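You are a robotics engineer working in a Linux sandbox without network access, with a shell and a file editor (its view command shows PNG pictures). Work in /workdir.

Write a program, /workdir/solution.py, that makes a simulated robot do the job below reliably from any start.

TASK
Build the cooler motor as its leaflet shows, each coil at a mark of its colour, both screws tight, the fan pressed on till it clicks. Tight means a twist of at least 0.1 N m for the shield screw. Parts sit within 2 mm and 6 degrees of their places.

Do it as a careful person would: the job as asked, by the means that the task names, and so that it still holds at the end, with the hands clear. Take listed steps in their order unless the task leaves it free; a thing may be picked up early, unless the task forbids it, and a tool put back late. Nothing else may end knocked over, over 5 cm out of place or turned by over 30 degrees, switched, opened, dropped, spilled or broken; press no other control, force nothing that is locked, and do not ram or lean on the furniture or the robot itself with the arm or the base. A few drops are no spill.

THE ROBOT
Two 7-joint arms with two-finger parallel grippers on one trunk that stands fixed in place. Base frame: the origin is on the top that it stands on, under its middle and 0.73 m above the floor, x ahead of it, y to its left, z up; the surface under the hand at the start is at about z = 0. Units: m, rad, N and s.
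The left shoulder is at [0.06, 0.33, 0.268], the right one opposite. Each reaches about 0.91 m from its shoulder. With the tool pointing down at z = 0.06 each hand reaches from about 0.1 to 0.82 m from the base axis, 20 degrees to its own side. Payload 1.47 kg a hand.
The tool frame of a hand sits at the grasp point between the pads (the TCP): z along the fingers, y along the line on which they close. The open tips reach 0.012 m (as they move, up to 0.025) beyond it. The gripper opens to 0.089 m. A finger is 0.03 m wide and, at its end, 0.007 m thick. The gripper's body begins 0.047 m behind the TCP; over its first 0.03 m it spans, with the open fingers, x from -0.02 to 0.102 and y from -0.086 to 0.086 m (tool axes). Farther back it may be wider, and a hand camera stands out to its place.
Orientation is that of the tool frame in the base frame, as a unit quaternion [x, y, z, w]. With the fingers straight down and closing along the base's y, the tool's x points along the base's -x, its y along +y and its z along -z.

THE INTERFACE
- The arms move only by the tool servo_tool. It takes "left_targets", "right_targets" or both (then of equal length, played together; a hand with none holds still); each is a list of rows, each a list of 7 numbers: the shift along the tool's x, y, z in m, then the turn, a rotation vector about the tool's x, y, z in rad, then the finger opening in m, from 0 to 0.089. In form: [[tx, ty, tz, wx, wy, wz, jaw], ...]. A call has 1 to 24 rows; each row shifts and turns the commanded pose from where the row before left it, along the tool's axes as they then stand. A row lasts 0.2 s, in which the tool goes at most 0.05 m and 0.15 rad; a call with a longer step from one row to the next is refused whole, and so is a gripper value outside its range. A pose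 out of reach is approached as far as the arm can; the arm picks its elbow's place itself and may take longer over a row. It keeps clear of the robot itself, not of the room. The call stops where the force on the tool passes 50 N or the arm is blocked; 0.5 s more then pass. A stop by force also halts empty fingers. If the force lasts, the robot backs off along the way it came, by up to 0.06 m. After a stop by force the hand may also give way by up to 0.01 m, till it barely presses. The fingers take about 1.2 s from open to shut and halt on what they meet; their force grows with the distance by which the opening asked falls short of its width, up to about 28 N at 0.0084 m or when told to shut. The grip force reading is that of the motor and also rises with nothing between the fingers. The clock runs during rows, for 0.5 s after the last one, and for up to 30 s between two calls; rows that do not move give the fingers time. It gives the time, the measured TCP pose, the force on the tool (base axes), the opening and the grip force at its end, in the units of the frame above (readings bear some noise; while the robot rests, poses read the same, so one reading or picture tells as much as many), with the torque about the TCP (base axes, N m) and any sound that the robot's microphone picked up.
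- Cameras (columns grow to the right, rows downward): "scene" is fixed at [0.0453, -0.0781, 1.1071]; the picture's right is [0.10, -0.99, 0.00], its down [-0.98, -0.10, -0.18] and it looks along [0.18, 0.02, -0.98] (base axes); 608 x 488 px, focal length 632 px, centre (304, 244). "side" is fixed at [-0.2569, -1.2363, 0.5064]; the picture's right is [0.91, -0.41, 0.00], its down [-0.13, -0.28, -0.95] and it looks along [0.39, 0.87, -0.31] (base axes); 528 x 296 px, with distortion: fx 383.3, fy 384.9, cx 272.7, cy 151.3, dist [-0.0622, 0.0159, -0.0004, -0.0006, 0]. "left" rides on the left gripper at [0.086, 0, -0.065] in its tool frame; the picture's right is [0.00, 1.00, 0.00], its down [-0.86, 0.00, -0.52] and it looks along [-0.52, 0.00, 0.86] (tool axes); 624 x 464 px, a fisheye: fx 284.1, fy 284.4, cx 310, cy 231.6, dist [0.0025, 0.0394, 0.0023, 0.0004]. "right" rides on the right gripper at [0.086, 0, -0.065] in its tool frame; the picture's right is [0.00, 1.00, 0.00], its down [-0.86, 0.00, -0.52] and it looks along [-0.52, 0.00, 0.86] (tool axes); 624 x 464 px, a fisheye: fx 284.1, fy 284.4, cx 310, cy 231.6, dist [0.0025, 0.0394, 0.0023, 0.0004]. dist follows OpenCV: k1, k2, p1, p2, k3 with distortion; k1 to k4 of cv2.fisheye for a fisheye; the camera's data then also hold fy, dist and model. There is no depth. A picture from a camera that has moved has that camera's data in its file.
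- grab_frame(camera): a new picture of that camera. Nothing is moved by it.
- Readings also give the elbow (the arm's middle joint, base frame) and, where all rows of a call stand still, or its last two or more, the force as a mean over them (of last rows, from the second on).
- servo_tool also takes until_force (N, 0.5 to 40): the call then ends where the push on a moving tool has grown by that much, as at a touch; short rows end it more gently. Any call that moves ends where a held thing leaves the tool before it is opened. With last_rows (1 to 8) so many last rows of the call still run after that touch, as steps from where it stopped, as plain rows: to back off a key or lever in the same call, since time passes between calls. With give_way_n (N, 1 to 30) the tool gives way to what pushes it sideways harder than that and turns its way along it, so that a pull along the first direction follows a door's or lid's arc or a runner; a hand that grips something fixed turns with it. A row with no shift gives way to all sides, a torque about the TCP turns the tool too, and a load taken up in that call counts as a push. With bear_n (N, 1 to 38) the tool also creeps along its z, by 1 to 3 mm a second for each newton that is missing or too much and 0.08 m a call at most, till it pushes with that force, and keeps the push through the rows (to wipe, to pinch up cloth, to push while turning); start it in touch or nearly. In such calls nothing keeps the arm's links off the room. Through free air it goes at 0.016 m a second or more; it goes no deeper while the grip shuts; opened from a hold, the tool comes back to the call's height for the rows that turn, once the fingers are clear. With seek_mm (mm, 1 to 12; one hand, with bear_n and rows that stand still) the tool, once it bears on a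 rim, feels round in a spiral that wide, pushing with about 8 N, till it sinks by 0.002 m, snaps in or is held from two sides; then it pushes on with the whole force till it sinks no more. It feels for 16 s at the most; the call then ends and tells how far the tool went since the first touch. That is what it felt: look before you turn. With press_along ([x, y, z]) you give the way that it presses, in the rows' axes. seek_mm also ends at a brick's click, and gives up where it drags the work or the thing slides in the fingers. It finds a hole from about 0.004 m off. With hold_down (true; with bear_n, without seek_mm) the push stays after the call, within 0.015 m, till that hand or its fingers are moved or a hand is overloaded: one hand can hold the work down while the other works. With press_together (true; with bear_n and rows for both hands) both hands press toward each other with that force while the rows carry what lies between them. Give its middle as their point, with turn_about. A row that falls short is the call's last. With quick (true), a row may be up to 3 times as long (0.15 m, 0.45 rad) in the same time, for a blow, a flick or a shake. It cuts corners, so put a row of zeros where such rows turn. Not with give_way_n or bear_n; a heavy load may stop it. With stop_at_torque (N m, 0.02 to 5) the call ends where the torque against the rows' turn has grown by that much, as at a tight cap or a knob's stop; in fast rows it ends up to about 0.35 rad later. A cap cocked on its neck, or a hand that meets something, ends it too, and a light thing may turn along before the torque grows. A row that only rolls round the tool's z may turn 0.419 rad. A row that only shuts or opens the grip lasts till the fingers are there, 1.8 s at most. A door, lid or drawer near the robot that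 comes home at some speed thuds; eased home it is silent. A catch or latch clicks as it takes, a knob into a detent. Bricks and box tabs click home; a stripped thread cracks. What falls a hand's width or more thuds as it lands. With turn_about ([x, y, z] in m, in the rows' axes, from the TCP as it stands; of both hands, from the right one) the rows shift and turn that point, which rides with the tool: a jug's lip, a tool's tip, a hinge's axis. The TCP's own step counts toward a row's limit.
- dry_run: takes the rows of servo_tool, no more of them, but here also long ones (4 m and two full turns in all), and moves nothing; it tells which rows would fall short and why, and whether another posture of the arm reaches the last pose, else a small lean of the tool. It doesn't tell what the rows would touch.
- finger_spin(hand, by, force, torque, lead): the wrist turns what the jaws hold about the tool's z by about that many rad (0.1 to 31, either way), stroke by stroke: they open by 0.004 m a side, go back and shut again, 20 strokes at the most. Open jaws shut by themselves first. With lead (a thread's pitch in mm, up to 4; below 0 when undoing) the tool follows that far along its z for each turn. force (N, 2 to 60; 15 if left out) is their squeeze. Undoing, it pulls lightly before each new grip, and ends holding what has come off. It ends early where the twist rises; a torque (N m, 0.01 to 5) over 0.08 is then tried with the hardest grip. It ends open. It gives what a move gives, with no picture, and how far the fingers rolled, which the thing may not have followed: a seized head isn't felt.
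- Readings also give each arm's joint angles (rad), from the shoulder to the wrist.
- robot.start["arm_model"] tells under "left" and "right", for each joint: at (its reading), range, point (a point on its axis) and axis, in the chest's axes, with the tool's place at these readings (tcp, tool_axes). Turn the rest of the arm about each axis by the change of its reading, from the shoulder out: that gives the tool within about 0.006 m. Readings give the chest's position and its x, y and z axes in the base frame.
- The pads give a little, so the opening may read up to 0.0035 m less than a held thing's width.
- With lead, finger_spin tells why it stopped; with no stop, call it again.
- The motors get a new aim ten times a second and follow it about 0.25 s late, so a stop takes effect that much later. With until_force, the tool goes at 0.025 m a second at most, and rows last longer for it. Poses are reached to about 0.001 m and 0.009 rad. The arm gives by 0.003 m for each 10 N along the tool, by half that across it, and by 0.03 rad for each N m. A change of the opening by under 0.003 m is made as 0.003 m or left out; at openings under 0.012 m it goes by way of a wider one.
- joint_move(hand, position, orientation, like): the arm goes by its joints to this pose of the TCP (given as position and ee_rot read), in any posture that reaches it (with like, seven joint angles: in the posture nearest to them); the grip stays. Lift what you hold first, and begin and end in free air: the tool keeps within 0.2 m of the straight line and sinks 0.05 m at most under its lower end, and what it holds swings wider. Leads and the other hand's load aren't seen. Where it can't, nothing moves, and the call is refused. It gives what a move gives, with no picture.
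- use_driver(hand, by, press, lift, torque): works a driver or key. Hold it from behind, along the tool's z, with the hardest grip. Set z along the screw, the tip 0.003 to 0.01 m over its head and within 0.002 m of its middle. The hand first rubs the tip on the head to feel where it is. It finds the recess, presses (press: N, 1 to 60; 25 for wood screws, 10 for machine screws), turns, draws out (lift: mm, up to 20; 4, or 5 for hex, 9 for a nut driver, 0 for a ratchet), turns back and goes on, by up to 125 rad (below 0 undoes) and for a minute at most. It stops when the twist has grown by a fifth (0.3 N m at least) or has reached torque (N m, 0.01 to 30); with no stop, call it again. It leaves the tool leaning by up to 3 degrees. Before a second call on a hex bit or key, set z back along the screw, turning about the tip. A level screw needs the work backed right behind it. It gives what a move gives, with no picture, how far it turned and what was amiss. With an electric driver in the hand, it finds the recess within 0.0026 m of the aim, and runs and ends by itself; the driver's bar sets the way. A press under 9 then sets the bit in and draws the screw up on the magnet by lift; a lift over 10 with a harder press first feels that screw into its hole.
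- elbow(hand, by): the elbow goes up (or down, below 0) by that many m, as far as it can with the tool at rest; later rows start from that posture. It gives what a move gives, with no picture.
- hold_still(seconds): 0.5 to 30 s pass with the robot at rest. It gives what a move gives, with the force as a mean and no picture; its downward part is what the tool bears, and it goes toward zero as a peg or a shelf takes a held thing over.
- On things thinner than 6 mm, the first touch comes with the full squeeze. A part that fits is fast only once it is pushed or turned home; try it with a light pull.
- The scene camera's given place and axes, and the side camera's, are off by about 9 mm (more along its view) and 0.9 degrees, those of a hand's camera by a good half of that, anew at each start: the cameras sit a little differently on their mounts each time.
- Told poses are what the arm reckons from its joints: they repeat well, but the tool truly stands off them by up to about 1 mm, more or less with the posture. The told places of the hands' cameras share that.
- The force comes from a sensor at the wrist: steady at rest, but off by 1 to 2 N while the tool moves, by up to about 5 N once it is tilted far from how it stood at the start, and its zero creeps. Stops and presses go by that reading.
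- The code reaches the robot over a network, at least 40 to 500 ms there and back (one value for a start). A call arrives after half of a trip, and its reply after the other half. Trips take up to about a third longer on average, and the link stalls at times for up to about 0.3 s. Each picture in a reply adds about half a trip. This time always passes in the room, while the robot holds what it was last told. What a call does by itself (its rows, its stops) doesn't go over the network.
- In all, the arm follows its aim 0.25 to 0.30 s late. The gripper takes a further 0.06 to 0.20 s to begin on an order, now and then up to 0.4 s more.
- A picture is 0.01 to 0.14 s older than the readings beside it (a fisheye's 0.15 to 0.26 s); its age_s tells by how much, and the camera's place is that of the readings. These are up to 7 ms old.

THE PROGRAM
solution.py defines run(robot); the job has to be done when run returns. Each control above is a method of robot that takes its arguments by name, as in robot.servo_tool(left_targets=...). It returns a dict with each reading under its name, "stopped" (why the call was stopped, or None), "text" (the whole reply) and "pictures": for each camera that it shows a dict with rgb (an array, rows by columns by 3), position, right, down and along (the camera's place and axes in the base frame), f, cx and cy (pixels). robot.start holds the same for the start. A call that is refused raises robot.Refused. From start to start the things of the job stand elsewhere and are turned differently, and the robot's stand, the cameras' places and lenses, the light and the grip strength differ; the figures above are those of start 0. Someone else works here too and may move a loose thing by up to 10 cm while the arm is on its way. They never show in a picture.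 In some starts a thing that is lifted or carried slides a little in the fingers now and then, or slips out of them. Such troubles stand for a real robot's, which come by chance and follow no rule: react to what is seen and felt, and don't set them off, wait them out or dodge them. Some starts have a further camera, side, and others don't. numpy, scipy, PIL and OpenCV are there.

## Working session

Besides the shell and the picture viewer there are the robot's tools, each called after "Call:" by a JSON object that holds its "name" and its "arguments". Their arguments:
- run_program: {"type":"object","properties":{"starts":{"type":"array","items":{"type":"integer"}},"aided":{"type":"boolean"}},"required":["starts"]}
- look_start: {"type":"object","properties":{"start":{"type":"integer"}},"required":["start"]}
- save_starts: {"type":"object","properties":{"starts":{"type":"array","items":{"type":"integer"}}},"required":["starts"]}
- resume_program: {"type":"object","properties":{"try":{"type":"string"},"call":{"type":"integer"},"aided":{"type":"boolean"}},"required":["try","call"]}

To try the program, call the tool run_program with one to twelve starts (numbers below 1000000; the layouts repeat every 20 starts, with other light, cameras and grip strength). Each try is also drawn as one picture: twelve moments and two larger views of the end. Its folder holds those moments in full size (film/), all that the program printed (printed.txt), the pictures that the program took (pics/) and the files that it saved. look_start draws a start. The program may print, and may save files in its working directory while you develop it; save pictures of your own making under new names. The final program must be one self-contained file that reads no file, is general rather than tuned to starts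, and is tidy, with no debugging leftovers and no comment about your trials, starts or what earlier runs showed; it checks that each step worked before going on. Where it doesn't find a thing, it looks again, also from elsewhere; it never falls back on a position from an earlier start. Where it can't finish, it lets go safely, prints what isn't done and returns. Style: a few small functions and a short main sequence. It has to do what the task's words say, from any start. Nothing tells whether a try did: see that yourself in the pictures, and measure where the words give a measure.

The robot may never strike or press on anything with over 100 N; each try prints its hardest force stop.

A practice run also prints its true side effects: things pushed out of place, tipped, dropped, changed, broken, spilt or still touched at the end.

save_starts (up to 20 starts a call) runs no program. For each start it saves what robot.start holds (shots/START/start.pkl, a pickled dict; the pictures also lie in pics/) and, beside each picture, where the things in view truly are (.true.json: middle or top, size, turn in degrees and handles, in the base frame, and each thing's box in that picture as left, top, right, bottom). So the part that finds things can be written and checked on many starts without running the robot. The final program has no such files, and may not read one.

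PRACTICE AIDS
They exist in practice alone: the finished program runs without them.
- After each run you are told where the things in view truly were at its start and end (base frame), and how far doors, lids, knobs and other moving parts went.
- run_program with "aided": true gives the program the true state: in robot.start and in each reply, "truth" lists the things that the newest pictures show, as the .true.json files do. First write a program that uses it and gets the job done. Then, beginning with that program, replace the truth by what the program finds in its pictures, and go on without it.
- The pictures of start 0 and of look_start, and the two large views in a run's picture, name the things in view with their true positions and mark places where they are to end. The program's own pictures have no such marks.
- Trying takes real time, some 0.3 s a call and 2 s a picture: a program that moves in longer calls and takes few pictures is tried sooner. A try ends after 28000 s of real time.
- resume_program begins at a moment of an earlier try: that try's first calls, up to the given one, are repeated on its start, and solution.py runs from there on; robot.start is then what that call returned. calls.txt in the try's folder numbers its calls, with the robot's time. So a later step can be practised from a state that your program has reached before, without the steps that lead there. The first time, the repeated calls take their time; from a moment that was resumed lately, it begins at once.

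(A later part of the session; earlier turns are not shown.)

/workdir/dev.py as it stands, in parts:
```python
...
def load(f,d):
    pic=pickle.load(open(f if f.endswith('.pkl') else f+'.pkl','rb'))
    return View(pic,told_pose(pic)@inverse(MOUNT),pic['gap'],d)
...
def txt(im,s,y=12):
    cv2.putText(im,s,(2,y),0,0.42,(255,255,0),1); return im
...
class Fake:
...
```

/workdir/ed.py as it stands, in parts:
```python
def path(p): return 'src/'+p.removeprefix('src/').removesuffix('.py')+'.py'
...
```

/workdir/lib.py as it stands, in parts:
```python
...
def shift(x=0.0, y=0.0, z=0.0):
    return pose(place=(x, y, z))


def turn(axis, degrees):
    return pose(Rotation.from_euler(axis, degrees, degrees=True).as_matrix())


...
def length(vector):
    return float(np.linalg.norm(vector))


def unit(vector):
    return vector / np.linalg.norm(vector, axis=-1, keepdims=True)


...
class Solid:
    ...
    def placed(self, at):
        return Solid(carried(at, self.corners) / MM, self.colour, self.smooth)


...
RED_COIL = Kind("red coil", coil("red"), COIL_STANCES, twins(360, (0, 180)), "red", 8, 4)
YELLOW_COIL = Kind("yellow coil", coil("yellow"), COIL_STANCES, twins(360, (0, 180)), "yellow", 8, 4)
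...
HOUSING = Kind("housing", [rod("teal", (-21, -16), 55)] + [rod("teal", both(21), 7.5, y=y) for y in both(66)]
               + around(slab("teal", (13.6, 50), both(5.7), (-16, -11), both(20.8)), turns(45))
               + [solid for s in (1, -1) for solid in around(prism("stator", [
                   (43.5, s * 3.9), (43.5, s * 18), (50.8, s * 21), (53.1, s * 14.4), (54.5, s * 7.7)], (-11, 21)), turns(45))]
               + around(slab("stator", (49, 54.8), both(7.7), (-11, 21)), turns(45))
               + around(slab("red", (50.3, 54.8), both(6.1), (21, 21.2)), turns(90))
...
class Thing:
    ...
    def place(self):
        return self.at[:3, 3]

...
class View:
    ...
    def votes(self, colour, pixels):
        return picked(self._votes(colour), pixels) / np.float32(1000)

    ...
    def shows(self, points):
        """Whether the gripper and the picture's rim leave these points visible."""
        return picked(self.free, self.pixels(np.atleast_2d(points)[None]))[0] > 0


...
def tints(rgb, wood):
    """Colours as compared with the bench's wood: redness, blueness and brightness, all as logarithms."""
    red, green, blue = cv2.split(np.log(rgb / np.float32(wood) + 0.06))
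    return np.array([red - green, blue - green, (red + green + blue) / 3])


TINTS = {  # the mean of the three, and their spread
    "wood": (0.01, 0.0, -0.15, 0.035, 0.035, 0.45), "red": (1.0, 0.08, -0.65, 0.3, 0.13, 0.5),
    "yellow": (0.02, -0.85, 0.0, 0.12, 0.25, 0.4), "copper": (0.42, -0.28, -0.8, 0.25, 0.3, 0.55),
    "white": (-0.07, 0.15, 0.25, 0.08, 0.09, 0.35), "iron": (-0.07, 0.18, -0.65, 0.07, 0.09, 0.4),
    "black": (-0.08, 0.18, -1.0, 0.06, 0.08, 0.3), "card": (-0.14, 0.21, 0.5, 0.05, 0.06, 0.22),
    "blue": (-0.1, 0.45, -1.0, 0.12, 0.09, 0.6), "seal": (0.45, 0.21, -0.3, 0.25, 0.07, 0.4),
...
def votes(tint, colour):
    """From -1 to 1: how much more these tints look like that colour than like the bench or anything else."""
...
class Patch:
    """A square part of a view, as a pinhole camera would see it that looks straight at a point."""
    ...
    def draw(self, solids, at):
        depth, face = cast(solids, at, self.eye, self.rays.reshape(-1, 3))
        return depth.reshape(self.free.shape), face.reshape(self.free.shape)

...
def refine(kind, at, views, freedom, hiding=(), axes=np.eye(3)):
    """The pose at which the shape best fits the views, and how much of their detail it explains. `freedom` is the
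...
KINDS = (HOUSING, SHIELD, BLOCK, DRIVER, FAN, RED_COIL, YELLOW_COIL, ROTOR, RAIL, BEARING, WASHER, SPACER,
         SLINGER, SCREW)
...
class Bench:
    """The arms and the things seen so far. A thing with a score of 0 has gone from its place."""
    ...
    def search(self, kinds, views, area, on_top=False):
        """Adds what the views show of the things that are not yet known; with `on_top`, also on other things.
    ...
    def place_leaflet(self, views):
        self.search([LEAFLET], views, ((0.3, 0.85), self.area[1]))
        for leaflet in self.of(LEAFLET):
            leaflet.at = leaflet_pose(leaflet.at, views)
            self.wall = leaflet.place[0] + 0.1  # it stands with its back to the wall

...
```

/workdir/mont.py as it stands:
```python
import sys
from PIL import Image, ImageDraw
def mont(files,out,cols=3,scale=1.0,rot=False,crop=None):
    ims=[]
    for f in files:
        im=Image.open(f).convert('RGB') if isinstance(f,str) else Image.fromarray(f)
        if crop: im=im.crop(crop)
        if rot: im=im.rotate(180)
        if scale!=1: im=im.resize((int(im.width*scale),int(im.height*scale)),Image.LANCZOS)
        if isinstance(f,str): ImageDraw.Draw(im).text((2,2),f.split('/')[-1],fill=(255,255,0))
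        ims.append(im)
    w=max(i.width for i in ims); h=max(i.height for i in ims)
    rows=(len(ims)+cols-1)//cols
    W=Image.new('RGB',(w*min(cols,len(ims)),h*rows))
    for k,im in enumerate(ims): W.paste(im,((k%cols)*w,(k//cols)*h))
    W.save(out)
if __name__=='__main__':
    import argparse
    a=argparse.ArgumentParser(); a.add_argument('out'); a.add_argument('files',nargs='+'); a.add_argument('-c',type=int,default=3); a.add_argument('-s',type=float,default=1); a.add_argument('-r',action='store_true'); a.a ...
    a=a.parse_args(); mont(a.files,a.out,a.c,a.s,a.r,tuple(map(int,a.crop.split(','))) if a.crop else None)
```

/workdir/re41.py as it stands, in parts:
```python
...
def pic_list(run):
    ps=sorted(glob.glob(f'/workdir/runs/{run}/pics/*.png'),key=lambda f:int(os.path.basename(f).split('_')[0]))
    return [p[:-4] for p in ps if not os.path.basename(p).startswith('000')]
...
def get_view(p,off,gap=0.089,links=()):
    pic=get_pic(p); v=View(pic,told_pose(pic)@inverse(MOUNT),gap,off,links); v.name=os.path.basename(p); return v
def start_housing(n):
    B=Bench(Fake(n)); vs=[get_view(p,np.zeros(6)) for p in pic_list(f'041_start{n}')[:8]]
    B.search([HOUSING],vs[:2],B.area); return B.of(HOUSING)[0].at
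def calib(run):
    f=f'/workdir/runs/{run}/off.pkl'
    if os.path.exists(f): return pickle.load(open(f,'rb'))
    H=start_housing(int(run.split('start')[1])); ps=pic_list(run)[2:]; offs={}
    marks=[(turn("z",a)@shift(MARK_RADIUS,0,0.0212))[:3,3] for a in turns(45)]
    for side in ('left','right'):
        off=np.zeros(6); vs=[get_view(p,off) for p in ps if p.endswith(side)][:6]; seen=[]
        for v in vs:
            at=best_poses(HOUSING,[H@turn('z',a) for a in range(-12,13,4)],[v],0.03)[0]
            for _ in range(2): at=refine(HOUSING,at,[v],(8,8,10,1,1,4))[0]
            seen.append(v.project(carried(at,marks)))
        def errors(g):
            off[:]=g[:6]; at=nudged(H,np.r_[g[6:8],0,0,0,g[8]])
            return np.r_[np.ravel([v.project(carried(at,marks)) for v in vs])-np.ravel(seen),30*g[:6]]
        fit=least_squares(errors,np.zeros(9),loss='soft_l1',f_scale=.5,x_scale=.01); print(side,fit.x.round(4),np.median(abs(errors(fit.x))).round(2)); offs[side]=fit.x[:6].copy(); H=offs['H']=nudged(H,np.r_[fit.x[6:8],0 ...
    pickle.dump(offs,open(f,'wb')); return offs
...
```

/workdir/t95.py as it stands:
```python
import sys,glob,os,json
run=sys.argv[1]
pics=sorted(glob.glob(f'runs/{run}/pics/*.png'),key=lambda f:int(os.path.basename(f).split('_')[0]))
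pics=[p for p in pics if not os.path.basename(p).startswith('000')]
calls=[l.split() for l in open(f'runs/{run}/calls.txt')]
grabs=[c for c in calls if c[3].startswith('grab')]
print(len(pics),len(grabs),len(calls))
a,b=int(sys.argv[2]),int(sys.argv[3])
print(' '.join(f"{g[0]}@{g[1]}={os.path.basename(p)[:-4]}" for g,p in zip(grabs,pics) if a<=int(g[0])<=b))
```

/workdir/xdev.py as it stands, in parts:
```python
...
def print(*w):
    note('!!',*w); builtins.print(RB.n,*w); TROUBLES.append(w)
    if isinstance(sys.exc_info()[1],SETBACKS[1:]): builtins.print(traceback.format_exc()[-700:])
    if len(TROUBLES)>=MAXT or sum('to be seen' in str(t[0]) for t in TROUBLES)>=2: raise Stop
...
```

```bash
cd /workdir && cat src/c_vision.py; cat dev.py | head -60
```

```text
# ---------------------------------------------------------------- seeing

class View:
    """A picture of a hand's fisheye camera; `offset` is how the camera truly sits on its mount,
    `links` are the solids of the arms that may be in the way."""

    def __init__(self, picture, tool, gap, offset, links=()):
        self.picture, self.tool, self.offset = picture, tool, offset
        self.told = told_pose(picture)
        self.rgb = picture["rgb"]
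        self.focal, self.middle = np.array([picture["f"], picture["fy"]]), np.array([picture["cx"], picture["cy"]])
        rows, columns = self.rgb.shape[:2]
        rays = self.rays(np.dstack(np.meshgrid(np.arange(columns), np.arange(rows)))[::2, ::2]).reshape(-1, 3)
        free = cast(gripper(round(gap / MM))[:-1], tool, self.eye, rays)[1] < 0
        free &= cast(links, np.eye(4), self.eye, rays)[1] < 0
        free &= rays @ self.camera[:3, 2] > np.cos(LENS_ANGLE)
        small = self.rgb[::2, ::2]
        self.free = cv2.resize(cv2.erode(free.reshape(small.shape[:2]).astype(np.uint8), np.ones((5, 5))),
                               (columns, rows), interpolation=cv2.INTER_NEAREST)
        self.wood = wood_colour(small.reshape(-1, 3)[free & (rays[:, 2] < -0.4)])

    @lru_cache(maxsize=128)
    def _votes(self, colour):
        return np.int16(1000 * votes(tints(self.rgb, self.wood), colour) * self.free)

    def votes(self, colour, pixels):
        return picked(self._votes(colour), pixels) / np.float32(1000)

    @property
    def camera(self):
        return self.told @ nudged(np.eye(4), self.offset)

    @property
    def eye(self):
        return self.camera[:3, 3]

    def _bent(self, angle):
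        return angle * np.polyval([*self.picture["dist"][::-1], 1], angle ** 2)

    def project(self, points):
        local = carried(inverse(self.camera), points)
        side = np.hypot(local[..., 0], local[..., 1]) + 1e-12
        scale = self._bent(np.arctan2(side, local[..., 2])) / side
        return self.middle + self.focal * local[..., :2] * scale[..., None]

    def rays(self, pixels):
        flat = (pixels - self.middle) / self.focal
        side, angles = np.linalg.norm(flat, axis=-1, keepdims=True) + 1e-12, np.linspace(0, 1.6, 400)
        angle = np.interp(side, self._bent(angles), angles)
        return np.concatenate([flat / side * np.sin(angle), np.cos(angle)], -1) @ self.camera[:3, :3].T

    def pixels(self, points):
        """Where rows of points appear, in the form that `picked` takes."""
        return self.project(points).astype(np.float32)

    def unexplained(self, things):
        """The free part of the picture that none of these things covers."""
        free = self.free.copy()
        for thing in things:
            if unit(thing.place - self.eye) @ self.camera[:3, 2] > 0.3 - 3 * thing.kind.radius:
                for points in thing.kind.skins:
                    hull = cv2.convexHull(self.project(carried(thing.at, points)).round().astype(np.int32))
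                    cv2.polylines(cv2.fillConvexPoly(free, hull, 0), [hull], True, 0, 4)
        return free

    def shows(self, points):
        """Whether the gripper and the picture's rim leave these points visible."""
        return picked(self.free, self.pixels(np.atleast_2d(points)[None]))[0] > 0


def picked(image, pixels):
    return cv2.remap(image, pixels, None, cv2.INTER_LINEAR)


LENS_ANGLE = 1.08


def told_pose(picture):
    axes = np.array([picture["right"], picture["down"], picture["along"]]).T
    return pose(Rotation.from_matrix(axes).as_matrix(), picture["position"])


def tints(rgb, wood):
    """Colours as compared with the bench's wood: redness, blueness and brightness, all as logarithms."""
    red, green, blue = cv2.split(np.log(rgb / np.float32(wood) + 0.06))
    return np.array([red - green, blue - green, (red + green + blue) / 3])


TINTS = {  # the mean of the three, and their spread
    "wood": (0.01, 0.0, -0.15, 0.035, 0.035, 0.45), "red": (1.0, 0.08, -0.65, 0.3, 0.13, 0.5),
    "yellow": (0.02, -0.85, 0.0, 0.12, 0.25, 0.4), "copper": (0.42, -0.28, -0.8, 0.25, 0.3, 0.55),
    "white": (-0.07, 0.15, 0.25, 0.08, 0.09, 0.35), "iron": (-0.07, 0.18, -0.65, 0.07, 0.09, 0.4),
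    "black": (-0.08, 0.18, -1.0, 0.06, 0.08, 0.3), "card": (-0.14, 0.21, 0.5, 0.05, 0.06, 0.22),
    "blue": (-0.1, 0.45, -1.0, 0.12, 0.09, 0.6), "seal": (0.45, 0.21, -0.3, 0.25, 0.07, 0.4),
    "steel": (-0.06, 0.23, 0.2, 0.1, 0.07, 0.45), "grey": (-0.14, 0.23, 0.15, 0.04, 0.06, 0.35),
    "brass": (0.06, -0.2, -0.3, 0.09, 0.18, 0.6), "teal": (-0.54, 0.15, -0.4, 0.13, 0.06, 0.45),
    "screw": (-0.06, 0.14, -0.6, 0.06, 0.08, 0.5), "cream": (-0.12, 0.17, 0.45, 0.04, 0.05, 0.22),
    "brown": (0.3, -0.16, -0.55, 0.06, 0.07, 0.3), "stator": (-0.14, 0.24, -0.3, 0.06, 0.05, 0.35),
    "core": (-0.07, 0.15, -0.85, 0.06, 0.07, 0.35), "tab": (-0.03, 0.14, -0.7, 0.08, 0.08, 0.6)}
STRONG = ("red", "yellow", "teal", "brown", "laden", "brass", "core", "other")  # on upright faces the others mirror the bench


def votes(tint, colour):
    """From -1 to 1: how much more these tints look like that colour than like the bench or anything else."""
    def likelihood(name):
        mean, spread = np.float32(TINTS[name]).reshape(2, 3, 1, 1)
        return -0.5 * (((tint - mean) / spread) ** 2).sum(0) - np.log(spread).sum()
    if colour == "other":
        return -votes(tint, "wood")
    if colour == "hole":  # darker than all round it
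        return np.tanh(4 * (cv2.morphologyEx(tint[2], cv2.MORPH_BLACKHAT, np.ones((31, 31))) - 0.3))
    if colour == "laden":  # the rail, with or without its rings
        return np.max([votes(tint, name) for name in ("brown", "seal", "blue", "steel")], axis=0)
    rival = np.maximum(likelihood("wood"), likelihood("brown") if colour == "brass" else -np.inf)
    vote = np.tanh((likelihood(colour) - np.logaddexp(rival, 0.0)) / 3)
    return cv2.morphologyEx(vote, cv2.MORPH_CLOSE, np.ones((21, 21))) if colour == "card" else vote  # over its drawings


def wood_colour(colours):
    """The bench's colour, from pixels of which many show it."""
    red, green, blue = colours.T
    wood = (red > 0.95 * green) & (red < 1.7 * green) & (blue < 0.9 * red) & (blue > 0.45 * green) & (green > 45)
    return np.median(colours[wood] if wood.sum() > 200 else colours, axis=0) + 1e-3


class Patch:
    """A square part of a view, as a pinhole camera would see it that looks straight at a point."""

    def __init__(self, view, centre, radius, size):
        self.eye, self.size = view.eye, size
        along = unit(centre - self.eye)
        right = unit(np.cross(along, view.camera[:3, :3] @ (0.4, 0.9, 0)))
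        self.axes = np.array([right, np.cross(along, right), along])
        self.focal = size / 2 * length(centre - self.eye) / radius
        self.rays = self.ray(np.dstack(np.meshgrid(np.arange(size), np.arange(size))))
        pixels = view.pixels(self.eye + self.rays)
        self.rgb, self.free = picked(np.float32(view.rgb), pixels), picked(view.free, pixels) > 0
        self.wood = view.wood
        self.blur = max(0.6, 0.9 * self.focal / view.focal[0])

    def ray(self, pixels):
        flat = (np.asarray(pixels) - (self.size - 1) / 2) / self.focal
        return unit(flat @ self.axes[:2] + self.axes[2])

    def draw(self, solids, at):
        depth, face = cast(solids, at, self.eye, self.rays.reshape(-1, 3))
        return depth.reshape(self.free.shape), face.reshape(self.free.shape)

    def nearest(self, things):
        """The distance, pixel by pixel, to the nearest of these things."""
        depths = [self.draw(thing.kind.solids, thing.at)[0] for thing in things]
        return np.min([np.full(self.free.shape, np.inf)] + depths, axis=0)


def blurred(image, sigma):
    return cv2.GaussianBlur(image.astype(np.float32), (0, 0), sigma)


def outline_terms(patch, kind, at, hidden, softness):
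    """Least-squares terms that pull the borders of the drawn faces onto those of the picture, and how much
    of the picture's detail these borders explain."""
    depth, face = patch.draw(kind.solids, at)
    face, depth = kind.regions[face], np.minimum(depth, 9)
    free = patch.free & ~(hidden < np.where(face < 0, length(at[:3, 3] - patch.eye), depth))
    image = np.sqrt(np.maximum(patch.rgb, 0) / patch.wood)
    sigma = np.hypot(patch.blur, softness)
    drawn, slopes = np.zeros_like(image), np.zeros((2, *image.shape), np.float32)
    for number in np.unique(face):
        soft = blurred(face == number, sigma)
        weight = ((face == number) * free * blurred(face == number, patch.blur) ** 6)[..., None]
        local = blurred(np.dstack([image * weight, weight]), 3 * patch.blur + softness)
        mean = (image * weight).sum((0, 1)) / (weight.sum() + 1e-9)
        colour = (local[..., :3] + 1e-4 * mean) / (local[..., 3:] + 1e-4)
        drawn += soft[..., None] * colour
        slopes += np.array(np.gradient(soft))[::-1, ..., None] * colour
    error = (blurred(image, softness) if softness else image) - drawn
    width = np.ones((2 * int(2 * sigma) + 1,) * 2, np.uint8)
    depth = cv2.erode(depth, width)
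    used = (depth < 9) & (cv2.erode(free.astype(np.uint8), width) > 0) & (np.abs(slopes).sum((0, 3)) > 0.005)
    seen = patch.rays[used] * depth[used, None]
    local = seen @ patch.axes.T
    flow = patch.focal / local[:, 2, None, None] * (patch.axes[:2] - (local[:, :2] / local[:, 2:])[..., None] * patch.axes[2])
    flow = np.concatenate([flow, np.cross((seen + patch.eye - at[:3, 3])[:, None], flow)], -1)
    jacobian = -np.einsum("dnc,ndk->nck", slopes[:, used], flow)
    left, whole = (0.003 + (rest[used] ** 2).sum(1) for rest in (error, image - blurred(image, 3 * sigma)))
    weight = 1 / left / (4 * sigma ** 2)
    return (np.einsum("n,nck,ncl->kl", weight, jacobian, jacobian),
            np.einsum("n,nck,nc->k", weight, jacobian, error[used]), np.log(whole / left).sum() / sigma ** 2)


def refine(kind, at, views, freedom, hiding=(), axes=np.eye(3)):
    """The pose at which the shape best fits the views, and how much of their detail it explains. `freedom` is the
    expected error along and about `axes` (mm, degrees); `hiding` are things that may stand in the way."""
    spread = np.kron(np.eye(2), axes) * np.r_[np.array(freedom[:3]) * MM, np.radians(freedom[3:])]
    size = int(np.clip(2 * kind.radius / 0.0005, 80, 220))
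    patches = [Patch(view, at[:3, 3], 1.1 * kind.radius + 0.005, size) for view in views]
    hidden, total = [patch.nearest(hiding) for patch in patches], np.zeros(6)
    for softness in (2.5, 2.5, 1.5, 1.5, 0.7, 0, 0, 0):
        terms = [outline_terms(patch, kind, nudged(at, spread @ total), depth, softness)
                 for patch, depth in zip(patches, hidden)]
        normal, pull, explained = (sum(column) for column in zip(*terms))
        total += 1.3 * np.linalg.solve(spread.T @ normal @ spread + np.eye(6), spread.T @ pull - total)
    return nudged(at, spread @ total), explained


def best_fit(kind, starts, views, freedom, hiding=()):
    """The best of the poses to which these starts lead."""
    return max((refine(kind, at, views, freedom, hiding) for at in starts), key=lambda fit: fit[1])[0]


class Judge:
    """Scores poses of a shape near one place by the colours that a view has there: the shape's own colours on
    it, and round it the bare bench, or at least not more of the shape's colour."""

    def __init__(self, kind, view, place, hiding):
        self.kind, self.view = kind, view
        self.patch = Patch(view, place, 1.25 * kind.radius + 0.005, 80 if kind in (RAIL, DRIVER, ROTOR) else 44)
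        self.hidden = self.patch.nearest(hiding)

    def tally(self, at, shifts):
        """For each shift of the pose: the votes on the shape, their number, those round it, and their number."""
        kind, view, patch = self.kind, self.view, self.patch
        depth, face = patch.draw(kind.solids, at)
        upward = np.r_[kind.normals @ at[2, :3], 0]
        colours = np.where((upward > 0.7) & (kind.colours == "core"), "grey", kind.colours)  # there it mirrors the light
        colours = np.where((upward > 0.35) | np.isin(colours, STRONG), colours, "any")[face]
        depth = np.minimum(depth, 9)
        blur = 2 * int(min(1.5 * patch.blur, 3)) + 1
        rim = cv2.erode(depth, np.ones((blur, blur))) == 9
        depth = np.where(face < 0, cv2.erode(depth, np.ones((blur + 4, blur + 4))), depth)
        colours[face < 0] = "any"
        colours[rim] = np.where(np.isinf(self.hidden) & (kind is not LEAFLET), "wood", "rim")[rim]
        asked = (depth < 9) & (depth < self.hidden + 0.001) & (colours != "any")
        sums = np.zeros((4, len(shifts)))
        if asked.any():
            points = patch.eye + patch.rays[asked] * depth[asked, None]
            still, along_x, along_y = view.pixels(points + np.array([[[0, 0, 0]], [[MM, 0, 0]], [[0, MM, 0]]]))
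            pixels = still + np.tensordot(np.float32(shifts[:, :2] / MM), [along_x - still, along_y - still], 1)
            for colour in set(colours[asked]):
                these, row = np.ascontiguousarray(pixels[:, colours[asked] == colour]), 2 * (colour in ("wood", "rim"))
                sums[row + 1] += picked(view.free, these).sum(1)
                if colour != "rim":
                    sums[row] += view.votes(colour, these).sum(1) * (0.4 if row else 1)
                if row:
                    sums[row] -= 0.6 * np.maximum(view.votes(kind.key, these), 0).sum(1)
        return sums


def level_shifts(reach, count):
    return np.array([(x, y, 0) for x in np.linspace(-reach, reach, count) for y in np.linspace(-reach, reach, count)])


def likeness(kind, at, views, hiding=()):
    """Up to 1: how well the views agree that the shape is there; 0 if they hardly show it."""
    sums = sum(Judge(kind, view, at[:3, 3], hiding).tally(at, np.zeros((1, 3))) for view in views)[:, 0]
    return float(sums[0] / (sums[1] + 10) + sums[2] / (sums[3] + 10))


def best_poses(kind, poses, views, reach, hiding=()):
    """These poses, each moved level by up to `reach` to where the views vote most for it: the best few."""
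    def ranked(candidates, shifts):
        judges = [Judge(kind, view, candidates[0][:3, 3], hiding) for view in views]
        totals = [sum(judge.tally(at, shifts) for judge in judges)[::2].sum(0) for at in candidates]
        return [(total.max(), shift(*shifts[total.argmax()]) @ at) for total, at in zip(totals, candidates)]

    step = min(0.2 * kind.radius, 0.8 * kind.spot * MM)
    rough = sorted(ranked(poses, level_shifts(reach, 2 * int(reach / step) + 3)), key=lambda pair: -pair[0])
    fine = [ranked([at], level_shifts(step, 7))[0] for _, at in rough[:6]]
    return [at for _, at in sorted(fine, key=lambda pair: -pair[0])]


def greyness(view, points, hiding):
    """Where the view shows a level grid of points, and how much greyer it is there than the ground (0 to 1)."""
    pixels = view.pixels(points)
    free = picked(view.unexplained(hiding), pixels) > 0
    tint = np.dstack(tints(picked(np.float32(view.rgb), pixels), view.wood)[:2])
    ground = np.median(tint[free], axis=0) if free.any() else 0
    way = np.array([-0.1, 0.22]) - ground
    return free, np.clip((tint - ground) @ way / (way @ way + 0.002), -0.2, 1.2)


def screw_near(views, place, floor, reach, hiding):
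    """The screw whose outline best matches what is grey near a place; shadows and grain leave no trace in that."""
    step, rim, count = 0.5 * MM, 42, int(reach / (0.5 * MM))
    side = np.arange(-count - rim, count + rim + 1) * step
    plane = np.dstack([*np.meshgrid(place[0] + side, place[1] + side), np.full((len(side),) * 2, floor + 0.005)])
    maps = [[np.float32(free * grey ** power) for power in range(3)] for view in views
            for free, grey in [greyness(view, plane, hiding)]]
    best = -np.inf, None
    for at, odds in [(at, 1 - 0.1 * stance) for stance in (0, 1) for at in SCREW.poses(place, floor, stance)]:
        sums = 0
        for view, (free, grey, squared) in zip(views, maps):
            rays, distance = unit(plane[count:-count, count:-count] - view.eye).reshape(-1, 3), length(view.eye - place)
            shape = np.float32(cast(SCREW.solids, at, view.eye, rays)[1] >= 0).reshape(2 * rim + 1, -1)
            window = cv2.dilate(shape, cv2.getStructuringElement(cv2.MORPH_ELLIPSE, (27, 27)))
            shape = blurred(shape, 1.2 * distance / view.focal[0] / step)
            n, g, gg, s, ss, gs = (cv2.matchTemplate(*pair, cv2.TM_CCORR) for pair in (
                (free, window), (grey, window), (squared, window), (free, shape), (free, shape ** 2), (grey, shape)))
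            sums += (np.array([gs, ss, gg]) - np.array([g * s, s * s, g * g]) / (n + 1)) * (0.2 / distance) ** 2
        gain = sums[0] / np.sqrt(sums[1] + 30)
        row, column = np.unravel_index(gain.argmax(), gain.shape)
        if odds * gain.max() > best[0]:
            score = float(gain.max() / np.sqrt(sums[2, row, column] + 10) - 0.3)
            best = odds * gain.max(), Thing(SCREW, shift(side[rim + column], side[rim + row]) @ at, score)
    return best[1]


def hints(kind, colour, views, area, hiding):
    """Places within the area (x from, to; y from, to) that have a spot of that colour and bare bench nearby,
    best first."""
    spacing = max(0.002, kind.spot * MM / 5)
    height = 0.5 * kind.poses((0, 0, 0))[0][2, 3] + 0.006
    x, y = np.meshgrid(np.arange(*area[0], spacing), np.arange(*area[1], spacing))
    grid, sums = np.dstack([x, y, np.full(x.shape, height)]), np.zeros((3, *x.shape))
    for view in views:
        rows = np.abs(y[:, 0] - view.eye[1]) < 0.25 + view.eye[2] / 2
        if not rows.any():
            continue
        pixels = view.pixels(grid[rows])
        weight = picked(view.unexplained(hiding), pixels) * (0.09 / ((grid[rows] - view.eye) ** 2).sum(2)) ** 3
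        sums[:, rows] += weight * np.array([np.maximum(view.votes(colour, pixels), 0), view.votes("wood", pixels) > -0.2,
                                            np.ones(weight.shape)])
    share, wood = sums[:2] / (sums[2] + 0.02)
    sigma = kind.spot * MM / spacing
    spots = blurred(share, sigma) - 0.7 * blurred(share, 2.5 * sigma)
    peaks = (spots == cv2.dilate(spots, np.ones((5, 5)))) & (spots > 0.04)
    peaks &= blurred(wood, (0.02 + kind.radius / 2) / spacing) > 0.1
    return grid[peaks][np.argsort(-spots[peaks])]


def leaflet_pose(at, views):
    """The leaflet is too large for one picture. This is the pose near `at` at which, in all views together,
    its foot and its sides part the white of the card from the rest."""
    foot = shift(-0.097, 0, -0.132)
    for reach in (0.03, 0.03, 0.012, 0.012, 0.005, 0.0025):
        rims = [[(-out, y, 0) for y in np.linspace(-0.18, 0.18, 13)]
                + [(up, side * (0.21 + out), 0) for up in np.linspace(0.04, 0.2, 6) for side in (1, -1)] for out in both(reach)]
        poses = [at @ foot @ shift(*step) @ turn("z", angle) for step in level_shifts(reach, 5)
                 for angle in np.linspace(-250, 250, 5) * reach]
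        inner, outer = np.stack([carried(guess @ turn("y", -59.7), rims) for guess in poses], 1)
        scores = sum(view.votes("card", view.pixels(inner)) - 1.5 * np.maximum(view.votes("card", view.pixels(outer)), 0)
                     for view in views)
        at = poses[scores.sum(1).argmax()] @ inverse(foot)
    return at
from lib import *
import pickle, time
from mont import mont
np.set_printoptions(precision=4,suppress=True,linewidth=170)
MOUNT=pose(Rotation.from_euler('zxy',[90,0,-31.1],degrees=True).as_matrix(),(0.086,0,-0.0645))
D2={'l':np.array([-.0012,-.0023,.0079,-.0034,.0035,.0039]),'r':np.array([-.0025,-.0034,-.0027,-.007,-.0047,.009])}
def load(f,d):
    pic=pickle.load(open(f if f.endswith('.pkl') else f+'.pkl','rb'))
    return View(pic,told_pose(pic)@inverse(MOUNT),pic['gap'],d)
def overlay(v,kind,at,n=300,pad=1.15,lines=True,gain=1.4,extra=()):
    p=Patch(v,at[:3,3],pad*kind.radius+0.003,n); im=np.clip(255*(np.maximum(p.rgb,0)/255)**(1/gain),0,255).astype(np.uint8)
    if lines:
      for k,a in ((kind,at),*extra):
        f=k.regions[p.draw(k.solids,a)[1]]; e=(f!=np.roll(f,1,0))|(f!=np.roll(f,1,1)); im[e]=(im[e]*0.4+np.array([0,255,0])*0.6)
      im[~p.free]=im[~p.free]//2+np.array([0,0,70],np.uint8)
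    return np.ascontiguousarray(im[::-1,::-1])
def txt(im,s,y=12):
    cv2.putText(im,s,(2,y),0,0.42,(255,255,0),1); return im
KN={'washer':WASHER,'bearing':BEARING,'red pole':RED_COIL,'yellow pole':YELLOW_COIL,'rotor spacer':SPACER,'cage rotor':ROTOR,'motor shield':SHIELD,'shield screw':SCREW,'slinger':SLINGER,'fan':FAN,'screwdriver':DRIVER,'frame':HOUSING,'leaflet':LEAFLET}
def kind_of(t):
    return next((k for n,k in KN.items() if n in t['name']),None)
def true_pose(t):
    k=kind_of(t); y=t['yaw']
    if k in (SHIELD,HOUSING,LEAFLET): y+=90
    at=shift(*t['centre'])@turn('z',y)
    if k is DRIVER: at=at@k.stances[0][0]
    return at
def dataset(d):
    data,truth,model=pickle.load(open(f'runs/{d}/data.pkl','rb')); return data,truth
def views_of(data,off):
    return [View(pic,told_pose(pic)@inverse(MOUNT),gap,off[side]) for tag,side,pic,tool,gap,tr in data]
class Fake:
    def __init__(s,n): s.start=pickle.load(open(f'/workdir/shots/{n%40}/start.pkl','rb'))
def survey_of(d):
    n=int(d.split('start')[1]); B=Bench(Fake(n)); data,off,things=pickle.load(open(f'runs/{d}/survey.pkl','rb')); vs=[]
    for side,pic,tool,q,q2,gap in data:
        A=B.arms[side=='right']; O=B.other(A); A.angles,O.angles=q,q2; O.tool=O.chain(q2[None])[0][0]
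        vs.append(View(pic,tool,gap,off[side],A.links(False)+O.links(True))); vs[-1].side=side
    return B,vs,things
def masked(v):
    im=v.rgb.astype(np.uint8).copy(); im[v.free==0]=im[v.free==0]//2+np.array([0,0,90],np.uint8); return im
import json,glob
def all_truth(n):
    out=[]
    for m in (n%20,n%20+20):
      for f in glob.glob(f'/workdir/shots/{m}/pics/*.true.json'):
        t=json.load(open(f)); t=t if isinstance(t,list) else t['things']
        for x in t:
            if kind_of(x) and not any(o['name']==x['name'] and length(np.subtract(o['centre'],x['centre']))<.006 for o in out): out.append(x)
    return out
KK={k.name:k for k in KINDS+(LEAFLET,)}
def run_views(d,pick=lambda n:True):
    out=[]
    for n,side,pic,tool,off,free,things in pickle.load(open(f'/workdir/runs/{d}/views.pkl','rb')):
        if not pick(n): continue
        pic=dict(pic,rgb=cv2.imdecode(pic['rgb'],1)); v=View(pic,tool,0.089,off); v.free=np.unpackbits(free).reshape(v.free.shape); v.n,v.side=n,side
        v.things=[Thing(KK[k],*r) for k,*r in things]; out.append(v)
    return out
def run_bench(d,job):
    st=next(s for s in pickle.load(open(f'/workdir/runs/{d}/states.pkl','rb')) if s['done']==job)
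```

```bash
cd /workdir && python t95.py 044_start129 0 420 | cut -c1-3000; echo; python t95.py 044_start123 385 560 | cut -c1-2000
```

```text
677 677 1609
1@0.1=001_left 2@0.5=002_right 5@14.4=006_left 8@20.6=010_left 10@25.0=013_left 13@31.6=017_left 15@37.5=020_left 17@43.4=023_left 20@54.7=027_right 23@60.9=031_right 25@66.4=034_right 28@72.4=038_right 30@78.6=041_right 33@85.3=045_right 35@96.8=048_right 37@100.7=050_right 39@103.1=053_right 41@108.2=055_right 43@115.1=058_right 46@119.7=061_right 48@122.8=064_right 50@124.6=066_right 52@126.3=068_right 55@132.3=072_left 57@136.2=074_left 59@143.0=077_left 61@147.2=079_left 65@183.8=084_left 68@189.4=088_left 72@197.6=092_left 74@199.2=094_left 76@201.1=097_left 79@209.0=100_right 81@218.5=103_right 83@225.6=105_right 85@228.0=107_right 87@235.7=110_right 90@244.7=113_right 94@257.2=118_right 96@264.2=120_right 98@268.6=123_right 102@281.2=127_right 105@287.1=131_right 111@298.3=138_right 114@305.3=141_right 129@337.4=158_right 132@342.6=161_right 138@352.4=167_right 141@358.4=171_right 156@390.9=187_right 159@396.6=191_right 165@411.0=197_right 168@417.8=201_right 183@446.9=217_right 185@450.8=219_right 187@453.2=221_right 189@458.2=223_right 191@465.1=226_right 194@470.1=229_right 196@473.1=231_right 198@474.9=233_right 200@477.4=235_right 203@484.6=238_left 205@488.5=240_left 207@495.3=243_left 209@499.6=245_left 212@534.9=249_left 215@540.4=252_left 219@547.3=256_left 221@554.3=258_left 223@561.2=261_left 225@568.1=263_left 228@584.5=266_left 231@590.1=269_left 237@602.1=276_left 240@609.4=279_left 258@654.7=298_left 261@660.3=301_left 267@674.6=308_left 275@689.8=316_left 278@695.5=319_left 284@707.0=326_left 287@714.8=329_left 305@755.7=348_left 307@757.5=350_left 309@761.6=352_left 311@764.3=354_left 313@766.8=356_left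 315@768.5=358_left 317@772.4=360_left 319@775.3=362_left 321@782.1=365_left 323@786.4=367_left 326@792.1=370_right 328@796.0=372_right 330@799.8=374_right 332@836.7=377_right 334@843.7=379_right 336@847.4=381_right 338@849.3=383_right 340@853.0=385_right 342@860.0=387_right 344@862.1=389_right 346@863.5=391_right 348@870.4=393_right 350@874.1=395_right 352@876.2=397_right 354@878.2=399_right 356@882.7=402_right 358@886.8=404_right 360@889.8=406_right 364@898.5=410_left 367@905.1=413_left 370@908.9=416_left 372@913.3=418_left 374@917.1=420_left 376@924.1=422_left 378@931.1=425_left 380@938.0=427_left 382@944.8=429_left 384@949.0=431_left 387@983.5=435_left 389@986.0=437_left 391@990.9=439_left 393@993.7=441_left 395@996.1=443_left 397@997.9=445_left 399@1001.8=447_left 401@1004.7=449_left 403@1011.6=451_left 405@1015.8=453_left 408@1022.4=456_right 410@1026.2=458_right 412@1030.0=460_right 414@1066.9=463_right 416@1073.9=465_right 418@1077.6=467_right 420@1079.8=469_right

567 567 1496
387@926.5=436_left 390@932.3=439_left 398@951.8=447_left 400@955.4=449_left 402@960.1=451_left 404@967.2=453_left 408@990.4=458_right 411@996.0=461_right 417@1009.3=467_right 425@1023.0=475_right 428@1029.5=478_right 434@1043.1=485_right 437@1050.0=488_right 456@1128.5=508_left 459@1136.0=511_left 466@1155.0=519_left 468@1158.6=521_left 470@1163.3=523_left 472@1170.5=525_left 475@1207.1=528_right 478@1213.3=532_right 485@1234.8=539_right 487@1238.4=541_right 489@1240.8=543_right 491@1242.6=545_right 495@1282.0=550_left 498@1288.8=553_left 505@1310.7=560_left 507@1314.4=562_left 509@1319.2=564_left 511@1326.3=566_left 513@1359.9=569_left 515@1362.0=571_left 517@1364.5=573_left 519@1367.4=575_left 521@1372.6=577_left 523@1379.8=579_left 525@1387.0=581_left 527@1389.7=583_left 529@1394.1=585_left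 533@1432.5=590_right 536@1440.7=593_right 540@1451.6=597_right 542@1453.4=599_right 544@1455.1=601_right 546@1456.8=603_right 550@1491.9=607_right 553@1499.5=610_right 557@1510.1=615_right 559@1512.0=617_right
```

```bash
cd /workdir && cat > t102.py <<'E'
import sys
from re41 import *
run=sys.argv[1]; P=np.array(eval(sys.argv[2])); a,b=int(sys.argv[3]),int(sys.argv[4]); rad=float(sys.argv[5]) if len(sys.argv)>5 else 0.05; far=float(sys.argv[6]) if len(sys.argv)>6 else 0.45
ims=[]
for p in pic_list(run):
    n=int(os.path.basename(p).split('_')[0])
    if not a<=n<=b: continue
    d=json.load(open(p+'.json')); e=np.array(d['position'])
    if length(e-P)>far or unit(P-e)@np.array(d['along'])<0.5: continue
    v=get_view(p,np.zeros(6)); pt=Patch(v,P,rad,200); im=np.clip(255*(np.maximum(pt.rgb,0)/255)**(1/1.3),0,255).astype(np.uint8)
    ims.append(txt(np.ascontiguousarray(im[::-1,::-1]),f"{v.name} d={length(e-P):.2f}"))
print(len(ims)); ims=ims[:24]
while len(ims)%6: ims.append(np.zeros_like(ims[0]))
cv2.imwrite('v/a.jpg',np.vstack([np.hstack(ims[i:i+6]) for i in range(0,len(ims),6)])[...,::-1])
E
python t102.py 044_start129 "(.153,.361,.02)" 0 470 0.06 0.5; cat runs/044_start129/pics/006_left.json | head -c 700
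```

```text
59
{"position": [0.2616, 0.0527, 0.2167], "right": [0.5001, 0.8659, 0.0025], "down": [0.8494, -0.4911, 0.1935], "along": [0.1688, -0.0946, -0.9811], "f": 284.1, "cx": 310.0, "cy": 231.6, "fy": 284.4, "dist": [0.0025, 0.0394, 0.0023, 0.0004], "model": "fisheye", "age_s": 0.239}
```

View /workdir/v/a.jpg

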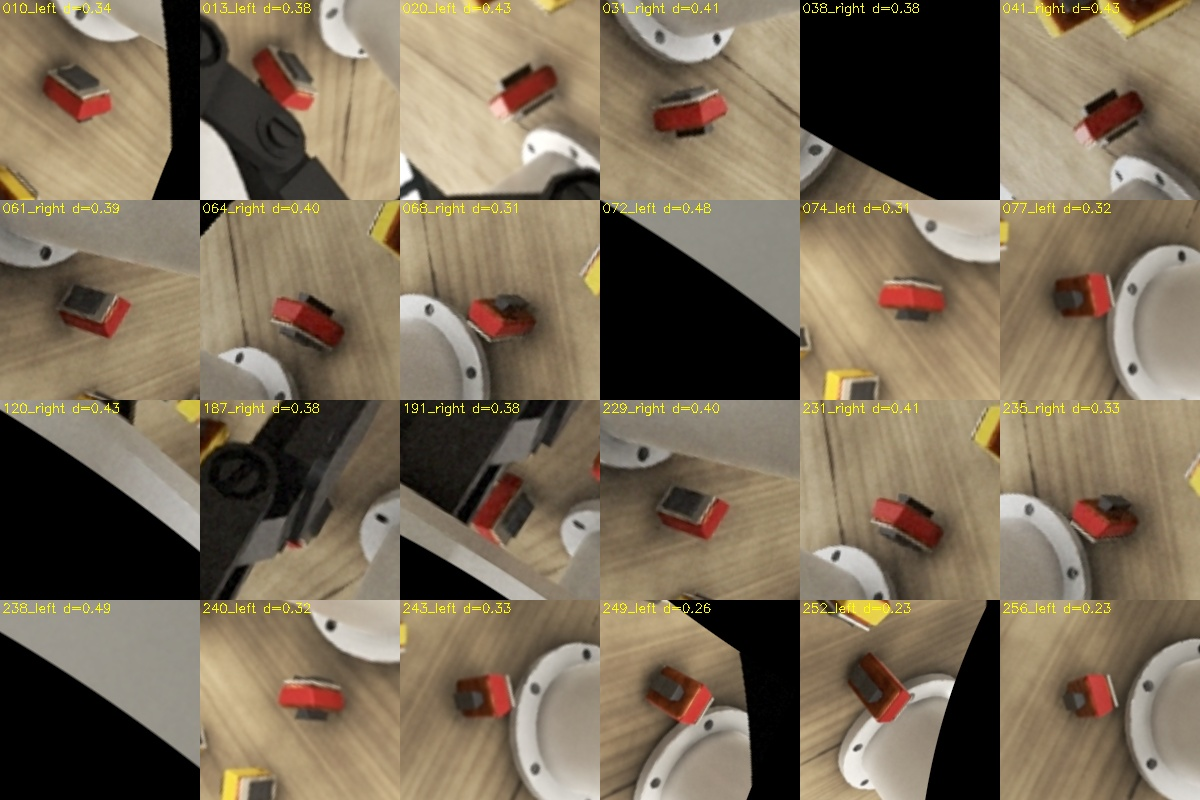

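```bash
cd /workdir && sed -i "s/def start_housing(n):/def start_housing(run):\n    n=int(run.split('start')[1])/; s/pic_list(f'041_start{n}')/pic_list(run)/; s/H=start_housing(int(run.split('start')\[1\]))/H=start_housing(run)/" re41.py && cat > t103.py <<'E'
from re41 import *
run='044_start129'; off=calib(run); H=off['H']; print(H[:3,3])
B=Bench(Fake(129)); ps=pic_list(run)
def views(a,b): return [get_view(p,off[p.split('_')[-1]],links=[s.placed(t.at) for t in B.stands[1:] for s in t.kind.solids]) for p in ps if a<=int(os.path.basename(p).split('_')[0])<=b]
vs=views(6,79); print([v.wood.round() for v in vs][:30])
B.things=[Thing(HOUSING,H,1.0,True)] 
B.area=(-0.02,H[0,3]+.3),(H[1,3]-.56,H[1,3]+.56)
B.place_leaflet(vs); B.search(KINDS,vs,B.area)
for t in B.things: print(t.kind.name,t.place.round(3),round(t.score,2),t.at[2,:3].round(1))
pickle.dump([(t.kind.name,t.at,t.score,t.fitted) for t in B.things],open('b129.pkl','wb'))
E
time python t103.py 2>&1 | cut -c1-400 | head -80; grep -n "class Thing" -A22 lib.py | head -40; grep -n "def coil" -B2 -A22 src/b_things.py
```

```text
    housing teal 9 [(0.386, 0.227, 0.24), (0.316, 0.068, 0.54)]
left [ 0.0011 -0.0024 -0.01   -0.0301  0.0017 -0.0056 -0.009  -0.0079  0.0155] 0.72
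right [-0.0026 -0.0048 -0.0061  0.0121 -0.0023  0.0084 -0.0009  0.0006 -0.0151] 0.22
[0.3058 0.0606 0.021 ]
[array([148., 124.,  88.]), array([151., 126.,  89.]), array([157., 132.,  94.]), array([147., 124.,  89.]), array([145., 120.,  86.]), array([155., 130.,  93.]), array([135., 116.,  84.]), array([136., 117.,  85.]), array([130., 111.,  81.]), array([142., 122.,  89.]), array([131., 111.,  81.]), array([148., 127.,  94.]), array([144., 125.,  92.]), array([138., 118.,  87.]), array([133., 115.,  8
    leaflet card 1 [(0.578, -0.016, 0.81)]
    shield teal 1 [(0.384, 0.225, 0.75)]
    block brown 3 [(0.395, -0.18, 0.77)]
    driver black 15 [(0.286, -0.208, 0.49)]
    fan cream 10 [(0.385, 0.371, 0.51)]
    red coil red 6 [(0.271, 0.5, 0.0), (0.174, 0.087, 0.41), (0.154, 0.363, 0.1), (0.145, 0.199, 0.14)]
    yellow coil yellow 4 [(0.198, 0.213, 0.5), (0.257, 0.307, 0.26), (0.265, 0.189, 0.3), (0.229, 0.372, 0.23)]
    rotor grey 14 [(0.058, -0.191, 0.78)]
    rail brown 3 [(0.194, -0.183, 0.48)]
    bearing seal 17 [(0.191, -0.233, 0.71), (0.191, -0.177, 0.66)]
    washer blue 3 [(0.191, -0.121, 0.44)]
    spacer brass 24 [(0.084, 0.069, 0.04), (0.063, 0.013, 0.01), (0.062, -0.012, 0.03)]
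    slinger black 12 [(0.244, -0.068, 0.3)]
    screw screw 60 [(0.227, -0.447, -0.04), (0.059, 0.014, 0.19), (0.229, -0.411, -0.09), (-0.019, -0.242, 0.06), (0.463, -0.292, 0.45), (0.26, 0.498, 0.12), (0.008, -0.205, -0.01), (0.413, -0.337, 0.47), (0.227, -0.385, -0.03), (0.234, -0.04, 0.11), (0.311, -0.136, 0.4)]
    red coil other 39 [(0.145, 0.199, 0.14), (0.27, 0.499, 0.01), (0.154, 0.363, 0.18), (0.392, -0.222, 0.05), (0.398, -0.21, 0.11), (0.388, -0.114, 0.1), (0.398, -0.168, 0.06), (0.395, -0.136, 0.15), (0.197, -0.201, 0.02)]
    yellow coil other 39 [(0.229, 0.372, 0.23), (0.392, -0.22, 0.01), (0.388, -0.114, 0.04), (0.4, -0.124, -0.01)]
    spacer other 71 []
housing [0.306 0.061 0.021] 1.0 [0. 0. 1.]
leaflet [0.58  0.062 0.132] 0.81 [0. 0. 1.]
shield [0.384 0.225 0.013] 0.75 [-0. -0.  1.]
block [ 0.395 -0.18   0.007] 0.77 [-0.  0.  1.]
driver [ 0.286 -0.208  0.013] 0.49 [-1.  -0.  -0.1]
fan [0.385 0.371 0.01 ] 0.51 [-0. -0.  1.]
red coil [0.174 0.087 0.02 ] 0.41 [ 0. -0.  1.]
yellow coil [0.198 0.213 0.02 ] 0.5 [ 0. -0.  1.]
yellow coil [0.265 0.189 0.02 ] 0.3 [-0.  0.  1.]
yellow coil [0.257 0.307 0.02 ] 0.26 [0. 0. 1.]
rotor [ 0.058 -0.191  0.042] 0.78 [-0. -0.  1.]
rail [ 0.194 -0.183  0.004] 0.48 [ 0. -0.  1.]
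bearing [ 0.191 -0.233  0.018] 0.71 [ 0. -0.  1.]
bearing [ 0.191 -0.177  0.018] 0.66 [ 0. -0.  1.]
washer [ 0.191 -0.121  0.015] 0.44 [ 0. -0.  1.]
slinger [ 0.244 -0.068  0.003] 0.3 [ 0. -0.  1.]
screw [ 0.413 -0.337  0.005] 0.47 [-1.   0.   0.2]
screw [ 0.463 -0.292  0.005] 0.45 [-1.   0.   0.2]
311:class Thing:
312-    kind: Kind
313-    at: np.ndarray
314-    score: float = 0.0
315-    fitted: bool = False  # a part of the motor by now
316-    tried: tuple = ()  # tool poses from which it was reached for
317-
318-    @property
319-    def place(self):
320-        return self.at[:3, 3]
321-
322-    @property
323-    def top(self):
324-        return carried(self.at, self.kind.corners)[:, 2].max()
325-
326-
327-# ---------------------------------------------------------------- seeing
328-
329-class View:
330-    """A picture of a hand's fisheye camera; `offset` is how the camera truly sits on its mount,
331-    `links` are the solids of the arms that may be in the way."""
332-
333-    def __init__(self, picture, tool, gap, offset, links=()):
46-
47-
48:def coil(tape):
49-    return [slab("iron", (-12.7, -9.6), both(7.5), both(12)),
50-            slab("white", (-9.5, -8.1), both(9.7), both(17.5)),
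51-            slab("copper", (-8.1, 7.3), both(9.4), both(18.8), both(12.4)),
52-            slab(tape, (-5.6, 4.9), both(10.5), both(20), both(12.9)),
53-            slab("iron", (7.3, 13.3), both(2.9), both(12), both(5.1))]
54-
55-
56-def around(solid, angles):
57-    return [solid.placed(turn("z", angle)) for angle in angles]
58-
59-
60-def turns(step, span=360):
61-    return range(0, span, step)
62-
63-
64-def twins(step, flips=(0,)):
65-    return [turn("z", angle) @ turn("x", flip) for angle in turns(step) for flip in flips]
66-
67-
68-UPRIGHT, LYING = np.eye(4), turn("y", 90)
69-RING_STANCES, RING_TWINS = [(UPRIGHT, [0]), (LYING, turns(20, 180))], twins(15, (0, 180))
70-COIL_STANCES = [(UPRIGHT, turns(15)), (turn("y", -90), turns(15, 180)), (turn("y", 90), turns(15, 180)),
real	2m57.814s
user	3m58.124s
sys	0m8.167s
```

```bash
cd /workdir && cat > t104.py <<'E'
from re41 import *
import sys
def stats(run,coils,a=6,b=79):
    off=calib(run); ps=[p for p in pic_list(run) if a<=int(os.path.basename(p).split('_')[0])<=b]
    acc={}
    for p in ps:
        d=json.load(open(p+'.json')); e=np.array(d['position']); v=None
        for kind,at in coils:
            P=at[:3,3]
            if length(e-P)>0.33 or unit(P-e)@np.array(d['along'])<0.7: continue
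            v=v or get_view(p,off[p.split('_')[-1]])
            if not v.shows(P).all(): continue
            at2=refine(kind,at,[v],(4,4,.01,.01,.01,5))[0]
            pt=Patch(v,P,0.035,90); f=pt.draw(kind.solids,at2)[1]; t=tints(pt.rgb,pt.wood)
            for c in set(kind.colours[f[f>=0]])|{'wood'}:
                m=((kind.colours[f]==c)&(f>=0) if c!='wood' else f<0)&pt.free
                m=cv2.erode(m.astype(np.uint8),np.ones((3,3)))>0
                if c in TINTS and m.sum()>5: acc.setdefault((v.name[-4:],kind.name,c),[]).append(np.r_[t[:,m],votes(t,c)[m][None]])
    for k in sorted(acc):
        x=np.concatenate(acc[k],1); print(k,x.shape[1],'med',np.median(x,1).round(2),'sd',x.std(1).round(2),'meanvote',x[3].mean().round(2))
if __name__=='__main__':
    C=lambda k,x,y,a:(k,shift(x,y,.02)@turn('z',a))
    stats('044_start129',[C(RED_COIL,.168,.091,9),C(RED_COIL,.139,.204,-20),C(RED_COIL,.153,.361,45),C(RED_COIL,.271,.499,38),C(YELLOW_COIL,.264,.19,-86),C(YELLOW_COIL,.194,.219,12),C(YELLOW_COIL,.256,.304,-24),C(YELLOW_COIL,.229,.372,-48)])
E
time python t104.py | cut -c1-200; python mont.py v/a.jpg runs/044_start129/pics/{006_left,074_left,252_left,061_right}.png -c 2 -s 0.9
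```

```text
('ight', 'red coil', np.str_('copper')) 3657 med [ 0.7  -0.46 -1.42  0.49] sd [0.16 0.21 0.34 0.36] meanvote 0.37
('ight', 'red coil', np.str_('iron')) 2214 med [-0.02  0.1  -1.08  0.82] sd [0.06 0.09 0.25 0.59] meanvote 0.48
('ight', 'red coil', np.str_('red')) 3970 med [ 1.16  0.12 -0.55  0.81] sd [0.18 0.1  0.34 0.21] meanvote 0.75
('ight', 'red coil', np.str_('white')) 116 med [-0.06  0.17  0.37  0.96] sd [0.03 0.02 0.14 0.16] meanvote 0.93
('ight', 'red coil', 'wood') 69142 med [ 0.03 -0.01 -0.08 -0.  ] sd [0.04 0.05 0.26 0.15] meanvote -0.03
('ight', 'yellow coil', np.str_('copper')) 3787 med [ 0.59 -0.46 -1.29  0.59] sd [0.17 0.28 0.38 0.4 ] meanvote 0.43
('ight', 'yellow coil', np.str_('iron')) 2667 med [-0.03  0.12 -0.99  0.9 ] sd [0.07 0.11 0.43 0.65] meanvote 0.49
('ight', 'yellow coil', np.str_('white')) 188 med [-0.02  0.1  -0.06  0.5 ] sd [0.03 0.05 0.29 0.74] meanvote 0.22
('ight', 'yellow coil', 'wood') 89506 med [ 0.01 -0.01  0.03 -0.  ] sd [0.05 0.05 0.28 0.1 ] meanvote -0.01
('ight', 'yellow coil', np.str_('yellow')) 5602 med [-0.03 -0.7   0.21  0.85] sd [0.08 0.2  0.3  0.14] meanvote 0.78
('left', 'red coil', np.str_('copper')) 3433 med [ 0.69 -0.35 -1.26  0.42] sd [0.26 0.29 0.52 0.5 ] meanvote 0.23
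('left', 'red coil', np.str_('iron')) 1991 med [-0.    0.09 -1.07  0.62] sd [0.32 0.19 0.33 0.8 ] meanvote 0.19
('left', 'red coil', np.str_('red')) 4267 med [ 0.86  0.12 -0.37  0.79] sd [0.46 0.09 0.28 0.71] meanvote 0.38
('left', 'red coil', 'wood') 70563 med [ 0.02 -0.   -0.1  -0.  ] sd [0.05 0.06 0.26 0.21] meanvote -0.05
('left', 'yellow coil', np.str_('copper')) 2137 med [ 0.52 -0.5  -1.17  0.53] sd [0.24 0.32 0.59 0.5 ] meanvote 0.31
('left', 'yellow coil', np.str_('iron')) 1596 med [-0.02  0.12 -0.84  0.89] sd [0.14 0.15 0.38 0.77] meanvote 0.32
('left', 'yellow coil', np.str_('white')) 21 med [-0.07  0.16 -0.4   0.86] sd [0.04 0.06 0.29 0.79] meanvote 0.34
('left', 'yellow coil', 'wood') 62600 med [ 0.01 -0.   -0.06 -0.  ] sd [0.03 0.04 0.22 0.08] meanvote -0.01
('left', 'yellow coil', np.str_('yellow')) 5023 med [-0.01 -0.83  0.1   0.86] sd [0.09 0.28 0.33 0.43] meanvote 0.69
real	0m12.261s
user	0m13.767s
sys	0m0.122s
```

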